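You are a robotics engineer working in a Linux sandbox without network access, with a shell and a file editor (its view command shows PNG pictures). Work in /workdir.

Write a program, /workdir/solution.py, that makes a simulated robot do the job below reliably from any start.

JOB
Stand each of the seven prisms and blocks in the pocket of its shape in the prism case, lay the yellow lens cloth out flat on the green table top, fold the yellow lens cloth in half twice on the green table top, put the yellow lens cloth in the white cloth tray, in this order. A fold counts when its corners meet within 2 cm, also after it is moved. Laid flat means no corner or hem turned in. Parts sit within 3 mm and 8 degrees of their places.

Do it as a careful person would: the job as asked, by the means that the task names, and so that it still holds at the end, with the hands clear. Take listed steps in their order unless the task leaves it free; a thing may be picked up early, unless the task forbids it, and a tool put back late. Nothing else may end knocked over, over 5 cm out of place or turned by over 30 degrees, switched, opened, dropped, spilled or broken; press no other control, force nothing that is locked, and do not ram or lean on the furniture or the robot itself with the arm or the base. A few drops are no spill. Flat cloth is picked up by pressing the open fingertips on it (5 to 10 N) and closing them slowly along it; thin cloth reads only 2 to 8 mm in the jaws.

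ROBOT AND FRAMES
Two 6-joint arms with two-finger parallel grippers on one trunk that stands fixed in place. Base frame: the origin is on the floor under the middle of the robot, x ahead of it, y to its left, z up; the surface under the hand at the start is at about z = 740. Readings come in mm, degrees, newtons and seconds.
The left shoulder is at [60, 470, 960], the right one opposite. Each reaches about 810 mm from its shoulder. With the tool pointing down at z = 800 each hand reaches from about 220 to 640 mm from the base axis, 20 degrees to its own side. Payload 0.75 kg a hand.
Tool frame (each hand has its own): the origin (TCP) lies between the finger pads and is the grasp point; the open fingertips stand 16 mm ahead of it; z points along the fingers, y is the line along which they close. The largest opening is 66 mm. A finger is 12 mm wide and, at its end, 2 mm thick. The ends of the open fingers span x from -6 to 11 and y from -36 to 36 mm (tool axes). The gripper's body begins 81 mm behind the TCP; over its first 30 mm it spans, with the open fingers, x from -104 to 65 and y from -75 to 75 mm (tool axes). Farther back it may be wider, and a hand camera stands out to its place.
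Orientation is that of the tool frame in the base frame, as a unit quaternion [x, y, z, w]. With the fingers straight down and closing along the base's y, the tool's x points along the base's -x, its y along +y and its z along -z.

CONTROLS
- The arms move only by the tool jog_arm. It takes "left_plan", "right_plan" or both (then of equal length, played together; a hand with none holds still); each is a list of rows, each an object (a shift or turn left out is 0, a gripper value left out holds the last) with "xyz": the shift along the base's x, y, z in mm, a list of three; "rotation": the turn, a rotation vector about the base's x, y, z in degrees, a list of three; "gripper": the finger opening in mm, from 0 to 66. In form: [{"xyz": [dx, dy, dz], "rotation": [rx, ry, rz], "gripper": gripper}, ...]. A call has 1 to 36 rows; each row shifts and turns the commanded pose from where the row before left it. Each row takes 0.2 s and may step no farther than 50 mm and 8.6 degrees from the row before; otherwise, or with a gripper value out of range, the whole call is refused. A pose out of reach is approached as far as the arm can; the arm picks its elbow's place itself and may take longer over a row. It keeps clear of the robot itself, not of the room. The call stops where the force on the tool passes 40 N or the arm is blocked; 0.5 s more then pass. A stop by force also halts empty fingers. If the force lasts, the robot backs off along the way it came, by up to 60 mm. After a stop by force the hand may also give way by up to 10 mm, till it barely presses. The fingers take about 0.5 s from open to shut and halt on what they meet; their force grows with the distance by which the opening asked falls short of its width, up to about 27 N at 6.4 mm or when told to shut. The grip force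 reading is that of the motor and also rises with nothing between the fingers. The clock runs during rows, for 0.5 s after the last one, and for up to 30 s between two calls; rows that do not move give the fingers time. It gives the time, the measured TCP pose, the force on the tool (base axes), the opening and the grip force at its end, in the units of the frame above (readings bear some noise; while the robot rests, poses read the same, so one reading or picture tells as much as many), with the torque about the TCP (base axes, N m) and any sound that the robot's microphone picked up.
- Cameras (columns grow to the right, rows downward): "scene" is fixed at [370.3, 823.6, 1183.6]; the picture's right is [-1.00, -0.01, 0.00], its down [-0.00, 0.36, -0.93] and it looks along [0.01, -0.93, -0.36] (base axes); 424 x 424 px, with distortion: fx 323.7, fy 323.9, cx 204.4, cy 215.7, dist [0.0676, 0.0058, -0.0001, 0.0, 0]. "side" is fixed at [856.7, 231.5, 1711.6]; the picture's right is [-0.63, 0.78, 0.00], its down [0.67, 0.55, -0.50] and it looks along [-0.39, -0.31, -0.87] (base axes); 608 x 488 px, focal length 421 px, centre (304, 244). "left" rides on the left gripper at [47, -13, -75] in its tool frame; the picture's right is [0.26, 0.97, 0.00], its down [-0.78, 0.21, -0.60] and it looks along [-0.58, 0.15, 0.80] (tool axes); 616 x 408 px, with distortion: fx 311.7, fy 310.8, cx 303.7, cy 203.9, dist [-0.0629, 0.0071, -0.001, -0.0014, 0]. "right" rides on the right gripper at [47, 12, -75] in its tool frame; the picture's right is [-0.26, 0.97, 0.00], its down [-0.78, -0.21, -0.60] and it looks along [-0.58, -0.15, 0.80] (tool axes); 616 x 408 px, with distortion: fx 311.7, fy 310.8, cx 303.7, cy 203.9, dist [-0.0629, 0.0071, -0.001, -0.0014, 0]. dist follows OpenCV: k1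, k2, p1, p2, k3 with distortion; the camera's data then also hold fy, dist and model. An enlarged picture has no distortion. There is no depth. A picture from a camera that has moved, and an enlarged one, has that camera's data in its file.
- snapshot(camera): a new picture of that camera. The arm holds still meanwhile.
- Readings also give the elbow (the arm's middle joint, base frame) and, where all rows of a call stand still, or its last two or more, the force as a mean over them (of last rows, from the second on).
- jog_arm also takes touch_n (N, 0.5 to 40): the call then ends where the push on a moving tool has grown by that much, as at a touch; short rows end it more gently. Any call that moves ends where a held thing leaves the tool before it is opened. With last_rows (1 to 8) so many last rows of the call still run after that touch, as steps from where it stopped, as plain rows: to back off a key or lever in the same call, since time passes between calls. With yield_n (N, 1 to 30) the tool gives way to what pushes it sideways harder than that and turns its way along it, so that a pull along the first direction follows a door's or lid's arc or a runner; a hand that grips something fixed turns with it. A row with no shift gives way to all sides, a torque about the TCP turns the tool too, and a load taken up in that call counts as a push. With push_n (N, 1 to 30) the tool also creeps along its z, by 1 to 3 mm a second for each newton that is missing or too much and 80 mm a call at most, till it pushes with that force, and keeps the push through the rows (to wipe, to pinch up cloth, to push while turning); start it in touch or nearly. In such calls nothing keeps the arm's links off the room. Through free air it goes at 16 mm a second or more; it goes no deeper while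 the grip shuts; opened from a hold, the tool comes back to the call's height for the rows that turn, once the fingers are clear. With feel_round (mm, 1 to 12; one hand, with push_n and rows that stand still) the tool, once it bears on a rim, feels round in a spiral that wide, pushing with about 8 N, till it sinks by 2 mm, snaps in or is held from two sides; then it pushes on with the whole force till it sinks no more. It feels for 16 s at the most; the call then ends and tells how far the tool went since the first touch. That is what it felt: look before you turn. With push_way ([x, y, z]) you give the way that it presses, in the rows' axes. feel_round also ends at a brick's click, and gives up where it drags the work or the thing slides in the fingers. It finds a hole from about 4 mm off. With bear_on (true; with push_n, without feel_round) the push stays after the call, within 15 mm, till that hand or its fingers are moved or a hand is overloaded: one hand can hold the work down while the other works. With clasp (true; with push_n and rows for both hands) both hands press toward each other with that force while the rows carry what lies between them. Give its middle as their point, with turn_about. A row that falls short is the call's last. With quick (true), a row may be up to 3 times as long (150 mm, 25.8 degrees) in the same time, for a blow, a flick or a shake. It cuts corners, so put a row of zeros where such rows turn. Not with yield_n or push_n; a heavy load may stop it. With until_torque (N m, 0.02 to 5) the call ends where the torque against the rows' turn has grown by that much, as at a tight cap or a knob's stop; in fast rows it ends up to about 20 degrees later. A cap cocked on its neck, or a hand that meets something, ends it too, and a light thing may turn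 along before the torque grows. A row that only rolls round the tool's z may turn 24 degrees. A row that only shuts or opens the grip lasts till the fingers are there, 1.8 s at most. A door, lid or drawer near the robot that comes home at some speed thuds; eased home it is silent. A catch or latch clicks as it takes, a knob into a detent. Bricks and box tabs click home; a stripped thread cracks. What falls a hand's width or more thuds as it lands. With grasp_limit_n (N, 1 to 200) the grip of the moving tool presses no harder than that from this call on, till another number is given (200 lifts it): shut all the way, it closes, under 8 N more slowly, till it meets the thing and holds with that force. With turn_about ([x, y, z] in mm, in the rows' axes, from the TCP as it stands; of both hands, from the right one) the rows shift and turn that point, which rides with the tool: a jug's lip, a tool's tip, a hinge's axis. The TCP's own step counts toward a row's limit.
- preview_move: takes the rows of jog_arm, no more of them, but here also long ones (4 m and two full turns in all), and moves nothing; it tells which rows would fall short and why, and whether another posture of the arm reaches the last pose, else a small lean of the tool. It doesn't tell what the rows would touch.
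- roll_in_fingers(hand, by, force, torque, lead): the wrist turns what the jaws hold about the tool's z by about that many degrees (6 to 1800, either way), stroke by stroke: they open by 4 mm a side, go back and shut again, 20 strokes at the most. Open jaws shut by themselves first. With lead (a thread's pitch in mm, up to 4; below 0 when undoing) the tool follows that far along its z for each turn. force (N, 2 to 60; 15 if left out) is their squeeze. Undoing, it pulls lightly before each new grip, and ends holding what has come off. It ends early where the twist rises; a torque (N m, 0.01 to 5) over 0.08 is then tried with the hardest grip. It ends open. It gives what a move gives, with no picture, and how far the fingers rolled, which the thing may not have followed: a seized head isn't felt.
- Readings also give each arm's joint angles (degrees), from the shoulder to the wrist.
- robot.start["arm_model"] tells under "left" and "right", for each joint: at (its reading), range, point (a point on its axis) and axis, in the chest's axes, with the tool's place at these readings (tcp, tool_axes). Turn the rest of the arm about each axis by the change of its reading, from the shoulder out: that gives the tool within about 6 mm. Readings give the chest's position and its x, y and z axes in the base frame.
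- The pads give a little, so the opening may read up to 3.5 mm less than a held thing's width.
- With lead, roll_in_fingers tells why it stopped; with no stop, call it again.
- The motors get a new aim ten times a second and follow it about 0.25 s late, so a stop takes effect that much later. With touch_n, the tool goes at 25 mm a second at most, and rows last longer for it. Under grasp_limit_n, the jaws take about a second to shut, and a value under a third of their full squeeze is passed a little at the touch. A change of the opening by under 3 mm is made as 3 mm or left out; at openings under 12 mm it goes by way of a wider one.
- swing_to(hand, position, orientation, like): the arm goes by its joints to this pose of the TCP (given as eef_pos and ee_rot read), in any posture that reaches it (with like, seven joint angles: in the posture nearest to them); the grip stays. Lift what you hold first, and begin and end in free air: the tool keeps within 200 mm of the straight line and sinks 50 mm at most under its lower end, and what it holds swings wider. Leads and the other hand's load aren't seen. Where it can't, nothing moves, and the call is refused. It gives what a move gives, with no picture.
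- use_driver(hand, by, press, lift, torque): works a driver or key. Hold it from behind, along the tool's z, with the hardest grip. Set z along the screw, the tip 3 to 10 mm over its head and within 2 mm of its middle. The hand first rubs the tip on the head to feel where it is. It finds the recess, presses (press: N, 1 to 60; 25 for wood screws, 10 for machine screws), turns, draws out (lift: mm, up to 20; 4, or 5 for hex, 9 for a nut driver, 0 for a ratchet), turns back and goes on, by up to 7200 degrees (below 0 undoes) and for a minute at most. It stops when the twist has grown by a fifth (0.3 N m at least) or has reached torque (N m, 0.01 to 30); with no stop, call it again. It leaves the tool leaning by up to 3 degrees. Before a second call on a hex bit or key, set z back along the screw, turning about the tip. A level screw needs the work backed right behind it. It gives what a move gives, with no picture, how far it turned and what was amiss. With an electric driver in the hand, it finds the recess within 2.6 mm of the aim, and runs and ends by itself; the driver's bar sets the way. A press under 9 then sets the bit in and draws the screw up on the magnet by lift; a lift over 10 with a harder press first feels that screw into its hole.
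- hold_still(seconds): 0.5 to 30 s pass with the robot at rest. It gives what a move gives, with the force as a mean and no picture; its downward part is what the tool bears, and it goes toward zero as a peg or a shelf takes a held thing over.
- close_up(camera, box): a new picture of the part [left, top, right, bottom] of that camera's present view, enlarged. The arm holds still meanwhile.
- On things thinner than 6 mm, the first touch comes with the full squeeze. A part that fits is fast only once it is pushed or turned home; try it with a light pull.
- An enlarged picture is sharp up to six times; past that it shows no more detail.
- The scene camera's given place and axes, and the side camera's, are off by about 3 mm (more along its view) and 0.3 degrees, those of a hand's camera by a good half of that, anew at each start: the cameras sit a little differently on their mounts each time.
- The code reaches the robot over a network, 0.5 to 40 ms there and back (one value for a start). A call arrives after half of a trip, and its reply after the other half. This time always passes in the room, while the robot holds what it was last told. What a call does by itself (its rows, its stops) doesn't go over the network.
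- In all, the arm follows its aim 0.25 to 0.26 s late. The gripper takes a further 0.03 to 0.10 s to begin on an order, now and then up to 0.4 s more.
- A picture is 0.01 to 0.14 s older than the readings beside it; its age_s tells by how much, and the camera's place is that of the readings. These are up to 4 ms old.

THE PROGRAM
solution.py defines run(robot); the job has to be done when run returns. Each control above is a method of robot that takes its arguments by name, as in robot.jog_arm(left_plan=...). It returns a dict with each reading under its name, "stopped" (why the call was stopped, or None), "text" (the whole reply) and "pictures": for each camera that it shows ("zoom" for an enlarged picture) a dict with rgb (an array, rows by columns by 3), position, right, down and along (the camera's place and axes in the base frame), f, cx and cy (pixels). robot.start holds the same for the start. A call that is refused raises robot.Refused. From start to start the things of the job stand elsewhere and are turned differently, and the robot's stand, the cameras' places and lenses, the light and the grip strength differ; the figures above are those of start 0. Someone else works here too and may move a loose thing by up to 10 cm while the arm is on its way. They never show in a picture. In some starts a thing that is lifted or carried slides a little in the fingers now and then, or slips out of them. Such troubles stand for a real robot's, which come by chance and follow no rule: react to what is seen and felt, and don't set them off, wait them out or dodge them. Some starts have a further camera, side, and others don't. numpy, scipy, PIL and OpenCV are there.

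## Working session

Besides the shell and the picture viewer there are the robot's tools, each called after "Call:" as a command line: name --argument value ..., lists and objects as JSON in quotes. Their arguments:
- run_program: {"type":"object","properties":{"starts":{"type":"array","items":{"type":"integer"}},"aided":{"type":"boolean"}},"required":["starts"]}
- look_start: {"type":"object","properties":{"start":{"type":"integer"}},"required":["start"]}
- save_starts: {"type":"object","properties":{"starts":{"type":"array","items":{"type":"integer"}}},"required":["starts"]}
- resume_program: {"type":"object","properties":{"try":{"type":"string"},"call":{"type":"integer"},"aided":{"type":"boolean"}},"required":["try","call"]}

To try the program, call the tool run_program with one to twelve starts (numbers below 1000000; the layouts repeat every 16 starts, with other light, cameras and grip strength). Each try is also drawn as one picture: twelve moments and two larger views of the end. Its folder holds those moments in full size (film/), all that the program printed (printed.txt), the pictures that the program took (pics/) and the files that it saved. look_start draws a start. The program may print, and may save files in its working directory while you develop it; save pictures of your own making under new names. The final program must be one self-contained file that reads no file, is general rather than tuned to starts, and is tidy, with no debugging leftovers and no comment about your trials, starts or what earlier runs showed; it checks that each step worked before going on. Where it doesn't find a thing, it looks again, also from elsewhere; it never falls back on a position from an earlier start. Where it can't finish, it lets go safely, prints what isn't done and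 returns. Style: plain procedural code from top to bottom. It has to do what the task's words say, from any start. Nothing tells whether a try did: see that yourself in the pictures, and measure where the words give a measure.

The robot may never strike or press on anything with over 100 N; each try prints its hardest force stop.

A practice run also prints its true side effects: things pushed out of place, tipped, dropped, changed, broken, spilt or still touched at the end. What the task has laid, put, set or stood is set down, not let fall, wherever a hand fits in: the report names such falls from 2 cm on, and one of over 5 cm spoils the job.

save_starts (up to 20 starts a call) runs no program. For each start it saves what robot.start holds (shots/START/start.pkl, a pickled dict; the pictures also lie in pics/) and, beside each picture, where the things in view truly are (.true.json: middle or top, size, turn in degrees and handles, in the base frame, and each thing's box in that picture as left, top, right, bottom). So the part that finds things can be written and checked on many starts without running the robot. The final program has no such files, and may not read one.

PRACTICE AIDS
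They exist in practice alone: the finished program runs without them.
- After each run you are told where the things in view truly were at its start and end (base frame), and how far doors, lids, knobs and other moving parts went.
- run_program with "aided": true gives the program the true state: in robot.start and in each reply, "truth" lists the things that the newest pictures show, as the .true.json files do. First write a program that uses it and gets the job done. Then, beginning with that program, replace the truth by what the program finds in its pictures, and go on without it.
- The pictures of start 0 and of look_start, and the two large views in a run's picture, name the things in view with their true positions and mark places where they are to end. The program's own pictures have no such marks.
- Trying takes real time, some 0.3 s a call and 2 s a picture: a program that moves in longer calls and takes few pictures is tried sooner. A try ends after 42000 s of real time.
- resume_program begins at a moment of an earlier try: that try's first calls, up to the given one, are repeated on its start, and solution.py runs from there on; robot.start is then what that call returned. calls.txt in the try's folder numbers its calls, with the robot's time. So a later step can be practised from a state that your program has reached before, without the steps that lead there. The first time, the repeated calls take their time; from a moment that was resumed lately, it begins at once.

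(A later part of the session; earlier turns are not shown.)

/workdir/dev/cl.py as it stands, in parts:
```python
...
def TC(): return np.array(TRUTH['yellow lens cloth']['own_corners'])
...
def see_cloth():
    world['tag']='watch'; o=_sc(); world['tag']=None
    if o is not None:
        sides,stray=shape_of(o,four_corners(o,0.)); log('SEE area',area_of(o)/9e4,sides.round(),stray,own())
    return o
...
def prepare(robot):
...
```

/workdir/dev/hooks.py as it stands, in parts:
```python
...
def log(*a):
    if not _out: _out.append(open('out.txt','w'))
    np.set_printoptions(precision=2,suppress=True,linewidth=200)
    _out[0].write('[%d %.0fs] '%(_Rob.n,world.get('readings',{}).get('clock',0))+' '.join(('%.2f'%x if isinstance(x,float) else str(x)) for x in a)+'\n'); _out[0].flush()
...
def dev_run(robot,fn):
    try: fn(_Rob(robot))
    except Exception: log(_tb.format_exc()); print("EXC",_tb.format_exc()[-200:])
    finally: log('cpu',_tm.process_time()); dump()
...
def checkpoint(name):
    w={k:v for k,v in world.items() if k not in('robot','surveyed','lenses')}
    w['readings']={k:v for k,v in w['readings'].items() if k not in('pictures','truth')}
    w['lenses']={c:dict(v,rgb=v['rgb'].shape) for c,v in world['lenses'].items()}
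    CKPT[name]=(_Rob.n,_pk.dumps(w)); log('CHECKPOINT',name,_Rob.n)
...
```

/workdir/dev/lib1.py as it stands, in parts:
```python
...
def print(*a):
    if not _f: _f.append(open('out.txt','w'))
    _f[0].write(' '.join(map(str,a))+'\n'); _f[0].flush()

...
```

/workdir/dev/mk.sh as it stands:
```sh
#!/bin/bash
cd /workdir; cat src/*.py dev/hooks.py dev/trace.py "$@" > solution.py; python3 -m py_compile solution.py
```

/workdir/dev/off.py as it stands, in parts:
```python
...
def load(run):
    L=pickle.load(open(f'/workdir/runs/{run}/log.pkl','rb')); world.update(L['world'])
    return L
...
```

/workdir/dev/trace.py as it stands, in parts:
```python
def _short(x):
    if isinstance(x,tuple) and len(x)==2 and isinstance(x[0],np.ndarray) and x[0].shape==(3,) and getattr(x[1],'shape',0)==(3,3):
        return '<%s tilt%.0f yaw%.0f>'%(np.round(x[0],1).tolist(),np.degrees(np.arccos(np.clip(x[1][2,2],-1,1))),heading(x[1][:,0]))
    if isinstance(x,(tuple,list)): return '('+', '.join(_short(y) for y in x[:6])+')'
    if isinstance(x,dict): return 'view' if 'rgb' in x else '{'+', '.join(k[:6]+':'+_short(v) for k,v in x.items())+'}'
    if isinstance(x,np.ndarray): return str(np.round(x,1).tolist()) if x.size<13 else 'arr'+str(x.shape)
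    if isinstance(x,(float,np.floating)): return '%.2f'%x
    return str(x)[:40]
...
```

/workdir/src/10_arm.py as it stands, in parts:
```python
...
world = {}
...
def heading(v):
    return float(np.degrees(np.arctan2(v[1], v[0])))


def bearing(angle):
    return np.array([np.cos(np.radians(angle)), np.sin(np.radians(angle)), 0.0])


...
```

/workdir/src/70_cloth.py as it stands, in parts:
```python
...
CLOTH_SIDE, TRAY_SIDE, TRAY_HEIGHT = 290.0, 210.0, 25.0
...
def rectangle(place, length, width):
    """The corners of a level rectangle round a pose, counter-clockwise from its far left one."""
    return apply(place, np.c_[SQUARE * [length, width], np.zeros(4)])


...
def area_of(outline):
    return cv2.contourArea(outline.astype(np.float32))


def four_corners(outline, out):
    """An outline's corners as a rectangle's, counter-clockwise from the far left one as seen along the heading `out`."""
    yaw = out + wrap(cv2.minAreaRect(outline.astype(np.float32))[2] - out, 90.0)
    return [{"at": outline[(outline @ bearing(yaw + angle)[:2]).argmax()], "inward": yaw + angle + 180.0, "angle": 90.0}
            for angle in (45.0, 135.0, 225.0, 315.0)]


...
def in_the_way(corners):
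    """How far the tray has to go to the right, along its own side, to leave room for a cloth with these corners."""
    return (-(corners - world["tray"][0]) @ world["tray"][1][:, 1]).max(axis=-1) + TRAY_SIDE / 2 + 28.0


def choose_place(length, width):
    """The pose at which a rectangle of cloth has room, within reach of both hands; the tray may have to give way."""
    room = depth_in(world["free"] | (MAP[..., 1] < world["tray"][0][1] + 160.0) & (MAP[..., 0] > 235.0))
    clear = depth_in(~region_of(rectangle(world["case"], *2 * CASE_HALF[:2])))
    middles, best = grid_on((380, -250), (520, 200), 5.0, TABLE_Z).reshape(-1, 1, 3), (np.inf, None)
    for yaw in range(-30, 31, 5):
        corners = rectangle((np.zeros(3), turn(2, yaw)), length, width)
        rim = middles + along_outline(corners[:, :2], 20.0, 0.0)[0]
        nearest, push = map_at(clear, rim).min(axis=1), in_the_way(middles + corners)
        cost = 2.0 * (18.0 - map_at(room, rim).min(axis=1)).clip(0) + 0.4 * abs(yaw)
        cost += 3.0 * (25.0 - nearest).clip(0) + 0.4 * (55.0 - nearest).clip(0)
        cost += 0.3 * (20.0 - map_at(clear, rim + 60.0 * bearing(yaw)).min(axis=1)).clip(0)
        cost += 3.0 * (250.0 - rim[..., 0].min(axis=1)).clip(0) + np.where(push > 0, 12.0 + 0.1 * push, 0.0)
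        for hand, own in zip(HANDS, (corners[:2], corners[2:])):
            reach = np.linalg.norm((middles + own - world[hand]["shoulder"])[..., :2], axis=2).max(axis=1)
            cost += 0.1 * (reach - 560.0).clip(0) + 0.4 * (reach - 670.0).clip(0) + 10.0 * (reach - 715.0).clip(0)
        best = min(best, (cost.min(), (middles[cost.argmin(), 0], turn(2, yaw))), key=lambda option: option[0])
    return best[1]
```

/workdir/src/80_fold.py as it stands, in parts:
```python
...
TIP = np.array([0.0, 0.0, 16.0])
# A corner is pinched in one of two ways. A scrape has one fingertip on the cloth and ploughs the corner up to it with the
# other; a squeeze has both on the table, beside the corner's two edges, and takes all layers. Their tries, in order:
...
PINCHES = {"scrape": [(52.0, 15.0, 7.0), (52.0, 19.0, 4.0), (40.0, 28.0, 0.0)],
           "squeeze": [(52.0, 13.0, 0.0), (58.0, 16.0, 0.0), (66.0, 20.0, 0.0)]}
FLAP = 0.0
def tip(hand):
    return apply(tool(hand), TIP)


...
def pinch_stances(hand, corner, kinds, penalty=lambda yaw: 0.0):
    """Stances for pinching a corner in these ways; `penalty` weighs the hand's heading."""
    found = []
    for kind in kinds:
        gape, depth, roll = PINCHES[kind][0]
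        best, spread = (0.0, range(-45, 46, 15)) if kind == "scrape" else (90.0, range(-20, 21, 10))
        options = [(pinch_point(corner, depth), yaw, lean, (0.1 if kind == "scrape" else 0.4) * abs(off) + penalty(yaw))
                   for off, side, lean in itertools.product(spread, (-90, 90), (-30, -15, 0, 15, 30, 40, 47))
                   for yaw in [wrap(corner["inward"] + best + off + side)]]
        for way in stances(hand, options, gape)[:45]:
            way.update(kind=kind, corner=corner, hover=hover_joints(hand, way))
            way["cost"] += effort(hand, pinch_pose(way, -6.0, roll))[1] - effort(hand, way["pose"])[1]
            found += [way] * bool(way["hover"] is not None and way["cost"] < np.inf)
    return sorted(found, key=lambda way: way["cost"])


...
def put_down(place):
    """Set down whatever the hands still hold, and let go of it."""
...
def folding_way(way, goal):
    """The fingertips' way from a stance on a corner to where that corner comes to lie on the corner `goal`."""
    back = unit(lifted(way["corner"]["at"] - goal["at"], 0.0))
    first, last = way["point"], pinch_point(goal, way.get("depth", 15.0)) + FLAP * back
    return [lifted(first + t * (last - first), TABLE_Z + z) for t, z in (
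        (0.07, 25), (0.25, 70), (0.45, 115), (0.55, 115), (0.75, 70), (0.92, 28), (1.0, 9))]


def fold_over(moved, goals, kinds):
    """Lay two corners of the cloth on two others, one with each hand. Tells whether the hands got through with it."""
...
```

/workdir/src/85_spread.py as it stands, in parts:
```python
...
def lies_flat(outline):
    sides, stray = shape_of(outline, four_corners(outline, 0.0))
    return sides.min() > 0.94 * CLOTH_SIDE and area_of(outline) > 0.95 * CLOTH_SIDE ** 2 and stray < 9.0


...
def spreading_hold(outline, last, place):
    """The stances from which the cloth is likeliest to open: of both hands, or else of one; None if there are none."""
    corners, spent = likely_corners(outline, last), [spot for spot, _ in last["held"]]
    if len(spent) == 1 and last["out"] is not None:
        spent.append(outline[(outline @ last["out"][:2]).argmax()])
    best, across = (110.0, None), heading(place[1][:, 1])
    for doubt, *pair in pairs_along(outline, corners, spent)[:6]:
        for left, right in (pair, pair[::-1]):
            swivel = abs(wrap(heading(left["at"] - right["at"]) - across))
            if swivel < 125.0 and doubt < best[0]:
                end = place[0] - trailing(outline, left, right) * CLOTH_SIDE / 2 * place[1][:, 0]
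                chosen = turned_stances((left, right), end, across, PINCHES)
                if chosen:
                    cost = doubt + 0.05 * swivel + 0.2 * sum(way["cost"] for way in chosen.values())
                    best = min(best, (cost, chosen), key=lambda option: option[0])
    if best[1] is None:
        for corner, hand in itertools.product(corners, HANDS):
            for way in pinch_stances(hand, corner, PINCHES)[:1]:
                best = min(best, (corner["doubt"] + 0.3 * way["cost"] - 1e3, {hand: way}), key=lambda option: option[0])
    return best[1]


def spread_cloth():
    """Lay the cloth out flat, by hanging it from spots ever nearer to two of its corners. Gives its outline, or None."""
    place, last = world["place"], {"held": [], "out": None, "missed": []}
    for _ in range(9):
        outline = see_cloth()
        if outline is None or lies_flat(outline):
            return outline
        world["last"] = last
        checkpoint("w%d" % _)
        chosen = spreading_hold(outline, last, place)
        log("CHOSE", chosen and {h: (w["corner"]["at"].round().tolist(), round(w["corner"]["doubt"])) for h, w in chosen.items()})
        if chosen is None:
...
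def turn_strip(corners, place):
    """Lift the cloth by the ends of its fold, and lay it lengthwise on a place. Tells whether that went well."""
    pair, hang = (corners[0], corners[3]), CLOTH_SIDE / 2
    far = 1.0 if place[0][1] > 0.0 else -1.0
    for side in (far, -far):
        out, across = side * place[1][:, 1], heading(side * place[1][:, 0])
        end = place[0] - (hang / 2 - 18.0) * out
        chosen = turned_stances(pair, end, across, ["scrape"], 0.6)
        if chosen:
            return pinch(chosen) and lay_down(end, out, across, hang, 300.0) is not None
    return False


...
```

View /workdir/v/a.png

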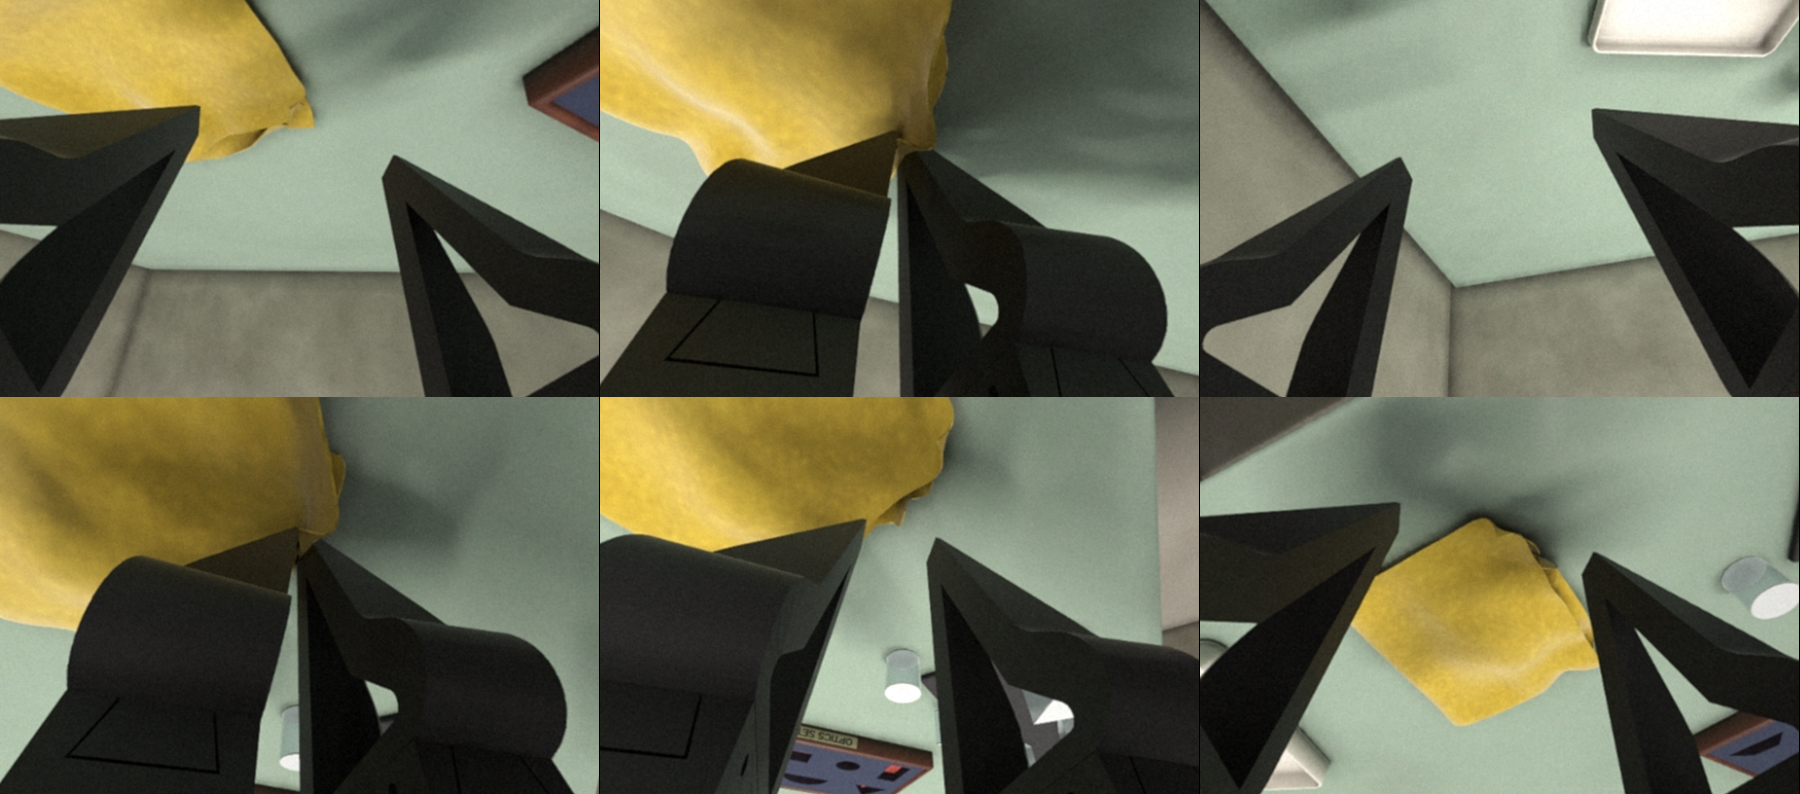

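```bash
cd /workdir && ls runs/030_start1 runs/027_start1 | head -30; grep -E "PINCH|HELD|SEE|inspect" runs/030_start1/out.txt | cut -c1-330; grep -E "PINCH|HELD|SEE|inspect" runs/038_start1/out.txt runs/034_start1/out.txt| cut -c1-330; ls -la *.py; ls ../workdir
```

```text
runs/027_start1:
calls.txt
film
film.png
log.pkl
out.txt
pics
printed.txt
solution.py

runs/030_start1:
calls.txt
film
film.png
log.pkl
out.txt
pics
printed.txt
solution.py
[157 298s] SEE area 0.91 [285. 279. 269. 281.] 11.12 ([[299, 226, 754], [257, -46, 741], [529, -103, 745], [583, 180, 741]], 0.97, 754.0)
[160 303s]  inspect {'l': ([305.0, 221.0], [305.0, 228.0], 80, 15, 25), 'r': ([265.0, -55.0], [265.0, -55.0], 80, 0, 19)}
[163 309s]  inspect {'l': ([586.0, 168.0], [586.0, 171.0], -70, 30, 26), 'r': ([530.0, -107.0], [528.0, -105.0], 80, 30, 12)}
[168 317s] PINCH l style 0 off -15 lean 30 ang 90 k3 d9 z0 new open 2.00
[168 317s] PINCH r style 0 off 45 lean 30 ang 90 k2 d2 z4 new open 2.00
[175 327s]  HELD {'l': ([324.0, 213.0, 749.0], 1.8, [(0, [-35.0, 15.0, 4.0]), (3, [-7.0, 9.0, 4.0])]), 'r': ([285.0, -50.0, 748.0], 2.0, [(1, [-26.0, 3.0, -7.0]), (2, [-4.0, -2.0, 3.0])])}
[182 333s] SEE area 0.46 [139. 280. 125. 294.] 9.17 ([[287, 227, 752], [260, -48, 741], [262, -54, 757], [294, 225, 755]], 0.5, 757.0)
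runs/038_start1/out.txt:[210 375s] SEE area 0.46 [285. 133. 293. 128.] 10.27 ([[584, 105, 749], [302, 100, 741], [290, 87, 747], [577, 95, 750]], 0.5, 766.0)
runs/038_start1/out.txt:[213 380s]  inspect {'l': ([303.0, 93.0], [302.0, 91.0], 60, -30, 38), 'r': ([293.0, -40.0], [295.0, -23.0], 120, 15, 30)}
runs/038_start1/out.txt:[219 391s] PINCH l scrape 15 off 15 lean -30 ang 90 k1 d8 z0 new open 2.30
runs/038_start1/out.txt:[219 391s] PINCH r scrape 15 off -15 lean 15 ang 90 k2 d110 z6 used open 1.80
runs/038_start1/out.txt:[224 398s]  HELD {'l': ([568.0, 80.0, 752.0], 2.2, [(0, [20.0, 25.0, -3.0]), (1, [-7.0, 19.0, -2.0]), (2, [-4.0, 2.0, -3.0]), (3, [4.0, 25.0, -9.0])]), 'r': ([569.0, -13.0, 757.0], 1.7, [])}
runs/038_start1/out.txt:[231 406s] SEE area 0.24 [140. 148. 128. 141.] 13.66 ([[589, 104, 748], [563, 102, 754], [572, 84, 751], [574, 104, 742]], 0.27, 769.0)
runs/034_start1/out.txt:[185 335s] SEE area 0.46 [136. 287. 123. 295.] 12.78 ([[287, 227, 752], [260, -48, 741], [262, -54, 757], [294, 225, 755]], 0.5, 757.0)
runs/034_start1/out.txt:[188 340s]  inspect {'l': ([431.0, 211.0], [433.0, 213.0], 83, 15, 14), 'r': ([392.0, -81.0], [394.0, -81.0], 83, 15, 11)}
runs/034_start1/out.txt:[194 351s] PINCH l style 0 off -45 lean 15 ang 90 k3 d139 z14 used open 2.00
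runs/034_start1/out.txt:[194 351s] PINCH r style 0 off 45 lean 15 ang 90 k2 d134 z16 used open 1.80
runs/034_start1/out.txt:[202 367s]  HELD {'l': ([581.0, -27.0, 753.0], 2.0, []), 'r': ([295.0, -24.0, 750.0], 1.8, [])}
runs/034_start1/out.txt:[207 374s] SEE area 0.46 [284. 134. 295. 127.] 10.98 ([[584, 105, 749], [302, 100, 741], [290, 87, 747], [577, 95, 750]], 0.5, 766.0)
runs/034_start1/out.txt:[210 380s]  inspect {'l': ([304.0, 94.0], [306.0, 94.0], -46, 0, 4)}
runs/034_start1/out.txt:[222 400s]  HELD {'l': ([317.0, 84.0, 743.0], 2.6, [(1, [-21.0, 13.0, 4.0]), (2, [-11.0, 10.0, 13.0])])}
runs/034_start1/out.txt:    way=stances(hand,opts)[flip]; way['corner']=corner; way['hover']=hover_joints(hand,way); c=inspect({hand:way})[hand]
-rw-r--r-- 1 agent agent 135644 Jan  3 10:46 solution.py
__pycache__
dev
pics
runs
shots
solution.py
src
start0
v
```

```bash
cd /workdir && grep -n -A3 "^PINCH_\|^PINCHES\|^STYLES\|^FLAP" runs/030_start1/solution.py | cut -c1-200 | tail -22; sed -n '/^def press_and_close/,/^def release/p' runs/030_start1/solution.py | head -40
```

```text
994:PINCHES = {
995-    "triangular prism": [(angle, (0, 0), 0.0) for angle in (30, 90, 150)],
996-    "half round block": [(90, (0, 0), 0.0), (0, (0, -12.0), 60.0)],
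997-    "right angle prism": [(45, (0, 0), 0.0), (0, (0, -16.0), 30.0), (90, (-16.0, 0), 30.0), (135, (0, 0), 90.0)],
--
1613:PINCH_GAPE = 32.0
1614-# Ways to pinch: how far in the inner fingertip goes, the hand's roll at first and at last, the share of the way it goes along.
1615:PINCHES = [(25.0, 4.5, 10.0, 1.0), (25.0, 4.5, 10.0, 0.0), (39.0, 0.0, 0.0, 0.0), (39.0, 0.0, 0.0, 1.0)]
1616-
1617-
1618-def tip(hand):
def press_and_close(chosen):
    """Press the open fingertips on the cloth's corners and close them slowly."""
    def poses(height):
        return {hand: pinch_pose(way, height, way["style"][1]) for hand, way in chosen.items()}

    high = {hand: shifted(pose, -0.5 * chosen[hand]["lean"] * bearing(chosen[hand]["yaw"])) for hand, pose in poses(42.0).items()}
    move({hand: [high[hand], pose] for hand, pose in poses(13.0).items()}, 15.0, {hand: PINCH_GAPE for hand in chosen})
    settle(poses(8.0), 1.5, 2)
    if max(gap(tool(hand), pose)[0] for hand, pose in poses(8.0).items()) > 15.0:
        return
    move({hand: [pose] for hand, pose in poses(-2.0).items()}, 4.0)
    plans = {hand + "_plan": closing_rows(way) for hand, way in chosen.items()}
    reply = take_readings(world["robot"].jog_arm(push_n=7.0, push_way=[0, 0, -1], **plans))
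    if reply["stopped"] or any(opening(hand) > 2.5 and reply[hand + "_gripper_force"] < 12.0 for hand in chosen):
        log("EARLY", opening("left"), opening("right"), reply["left_gripper_force"], reply["right_gripper_force"], "reach" in reply["text"])
        set_grips({hand: 0.0 for hand in chosen}, 4)


def release(hands, gape=24.0):
def press_and_close(ch):
    T=TC(); _pc(ch)
    for h,w in ch.items():
        d=np.linalg.norm(T[:,:2]-w['corner']['at'],axis=1); k=d.argmin(); seen=world.setdefault('pinched',[])
        log('PINCH',h[0],'style',PINCHES.index(w['style']),'off %d lean %d ang %d'%(wrap(w['yaw']+90-w['corner']['inward'],180),w['lean'],w['corner']['angle']),'k%d d%d z%d'%(k,d[k],T[k,2]-741),'used' if k in seen else 'new','open',opening(h))
        if d[k]<20 and has_cloth(h): seen.append(k)
ORDER=[0,1,2]
def main(robot):
    restore(robot,BLOB); o=see_cloth()
    fold_over(four_corners(o,heading(world['place'][1][:,0]))); put_down(world['place']); world['tag']='after'; look('left'); look('right'); o=see_cloth(); checkpoint('fold1')
def run(robot): dev_run(robot,main)
```

```bash
cd /workdir && python3 - <<'E'
import re,glob,ast,collections
src=''.join(open(f).read() for f in sorted(glob.glob('src/*.py')))
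t=ast.parse(src); c=collections.Counter()
for n in t.body:
    if isinstance(n,ast.FunctionDef): c[n.name]+=1
    elif isinstance(n,ast.Assign):
        for x in ast.walk(n.targets[0]):
            if isinstance(x,ast.Name): c[x.id]+=1
print([k for k,v in c.items() if v>1])
p='src/80_fold.py'; s=open(p).read()
a=s.index('# A corner is pinched'); b=s.index('def tip(hand)')
s=s[:a]+'''# Ways to pinch a corner. A nip and a scrape have one fingertip on the cloth and plough the corner up to it with the
# other; the wider scrape takes all layers. Their tries, in order: the opening, how far inside the corner its middle
# lies, and the roll that keeps the outer fingertip on the table.
CLOTH_PINCHES = {"nip": [(32.0, 9.0, 4.5), (36.0, 14.0, 4.5), (32.0, 23.0, 0.0)],
                 "scrape": [(52.0, 15.0, 7.0), (52.0, 19.0, 4.0), (40.0, 28.0, 0.0)],
                 "squeeze": [(52.0, 13.0, 0.0), (58.0, 16.0, 0.0), (66.0, 20.0, 0.0)]}
# How far a corner springs ahead of the fingertips when they let go of it in a fold.
SPRING = {"nip": 14.0, "scrape": 0.0}


'''+s[b:]
s=re.sub(r'(?<!_)PINCHES\[','CLOTH_PINCHES[',s)
s=s.replace('if kind == "scrape" else (90.0','if kind != "squeeze" else (90.0').replace('(0.1 if kind == "scrape" else 0.4)','(0.1 if kind != "squeeze" else 0.4)')
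s=s.replace('+ FLAP * back','+ SPRING[way["kind"]] * back')
open(p,'w').write(s)
p='src/85_spread.py'; s=open(p).read()
s=s.replace('end, across, PINCHES)','end, across, ["nip"])').replace('pinch_stances(hand, corner, PINCHES)','pinch_stances(hand, corner, ["nip"])')
s=s.replace('sides.min() > 0.94 * CLOTH_SIDE and area_of(outline) > 0.95 * CLOTH_SIDE ** 2 and stray < 9.0','sides.min() > 0.915 * CLOTH_SIDE and area_of(outline) > 0.95 * CLOTH_SIDE ** 2 and stray < 13.0')
s=s.replace('for _ in range(9):','for _ in range(14):')
s=s.replace('far = 1.0 if place[0][1] > 0.0 else -1.0\n    for side in (far, -far):','for side in (-1.0, 1.0):')
open(p,'w').write(s)
p='src/70_cloth.py'; s=open(p).read()
s=s.replace('def choose_place(length, width):','def choose_place(length, width, nearest_x=250.0):').replace('3.0 * (250.0 - rim','3.0 * (nearest_x - rim')
open(p,'w').write(s)
E
cat >> dev/cl.py <<'E'
def rel(i,j,out):
    T=TC(); d=T[i]-T[j]; return '%d/%d: %+.0f %+.0f %+.0f'%(i,j,d@bearing(out),d@bearing(out+90),d[2])
def folded(tag,out):
    T=TC(); D=np.linalg.norm(T[:,None]-T[None],axis=2); o=np.argsort(T[:,2])
    log('RES',tag,'max %.0f'%D.max(),'plan %.0f'%np.linalg.norm(T[:,None,:2]-T[None,:,:2],axis=2).max(),[rel(i,j,out) for i in range(4) for j in range(i) if D[i,j]<80])
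E
cat > dev/e40.py <<'E'
def chain_on(o):
    place=world['place']; out=heading(place[1][:,0])
    C=four_corners(o,out)
    r=fold_over(dict(left=C[0],right=C[3]),dict(left=C[1],right=C[2]),dict(left='nip',right='nip')); put_down(place)
    o=see_cloth(); folded('fold1',out); checkpoint('fold1')
    if not r: return
    p2=choose_place(295,150,285.); log('place2',_short(p2),in_the_way(rectangle(p2,295,150)))
    r=turn_strip(four_corners(o,out),p2); put_down(p2); world['cloth']=p2[0]; world['place2']=p2
    out=heading(p2[1][:,0]); o=see_cloth(); folded('turned',out); checkpoint('turned')
    if not r: return
    C=four_corners(o,out)
    r=fold_over(dict(left=C[1],right=C[2]),dict(left=C[0],right=C[3]),dict(left='scrape',right='scrape')); put_down(p2)
    o=see_cloth(); folded('fold2',out); checkpoint('fold2')
def main(robot):
    prepare(robot)
    o=spread_cloth(); checkpoint('flat')
    if o is not None: chain_on(o)
def run(robot): dev_run(robot,main)
E
dev/mk.sh dev/cl.py dev/e40.py; cat > /tmp/t.py <<'E'
exec(open('/workdir/dev/off.py').read())
for r in ['027_start1','027_start4']:
    L=load(r); print(choose_place(295,295)[0],choose_place(295,150,285.))
E
python3 /tmp/t.py
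```

```text
['PINCHES']
[435.  40. 740.] (array([435.,   0., 740.]), array([[ 1., -0.,  0.],
       [ 0.,  1.,  0.],
       [ 0.,  0.,  1.]]))
[ 400. -120.  740.] (array([435., -75., 740.]), array([[ 1., -0.,  0.],
       [ 0.,  1.,  0.],
       [ 0.,  0.,  1.]]))
```

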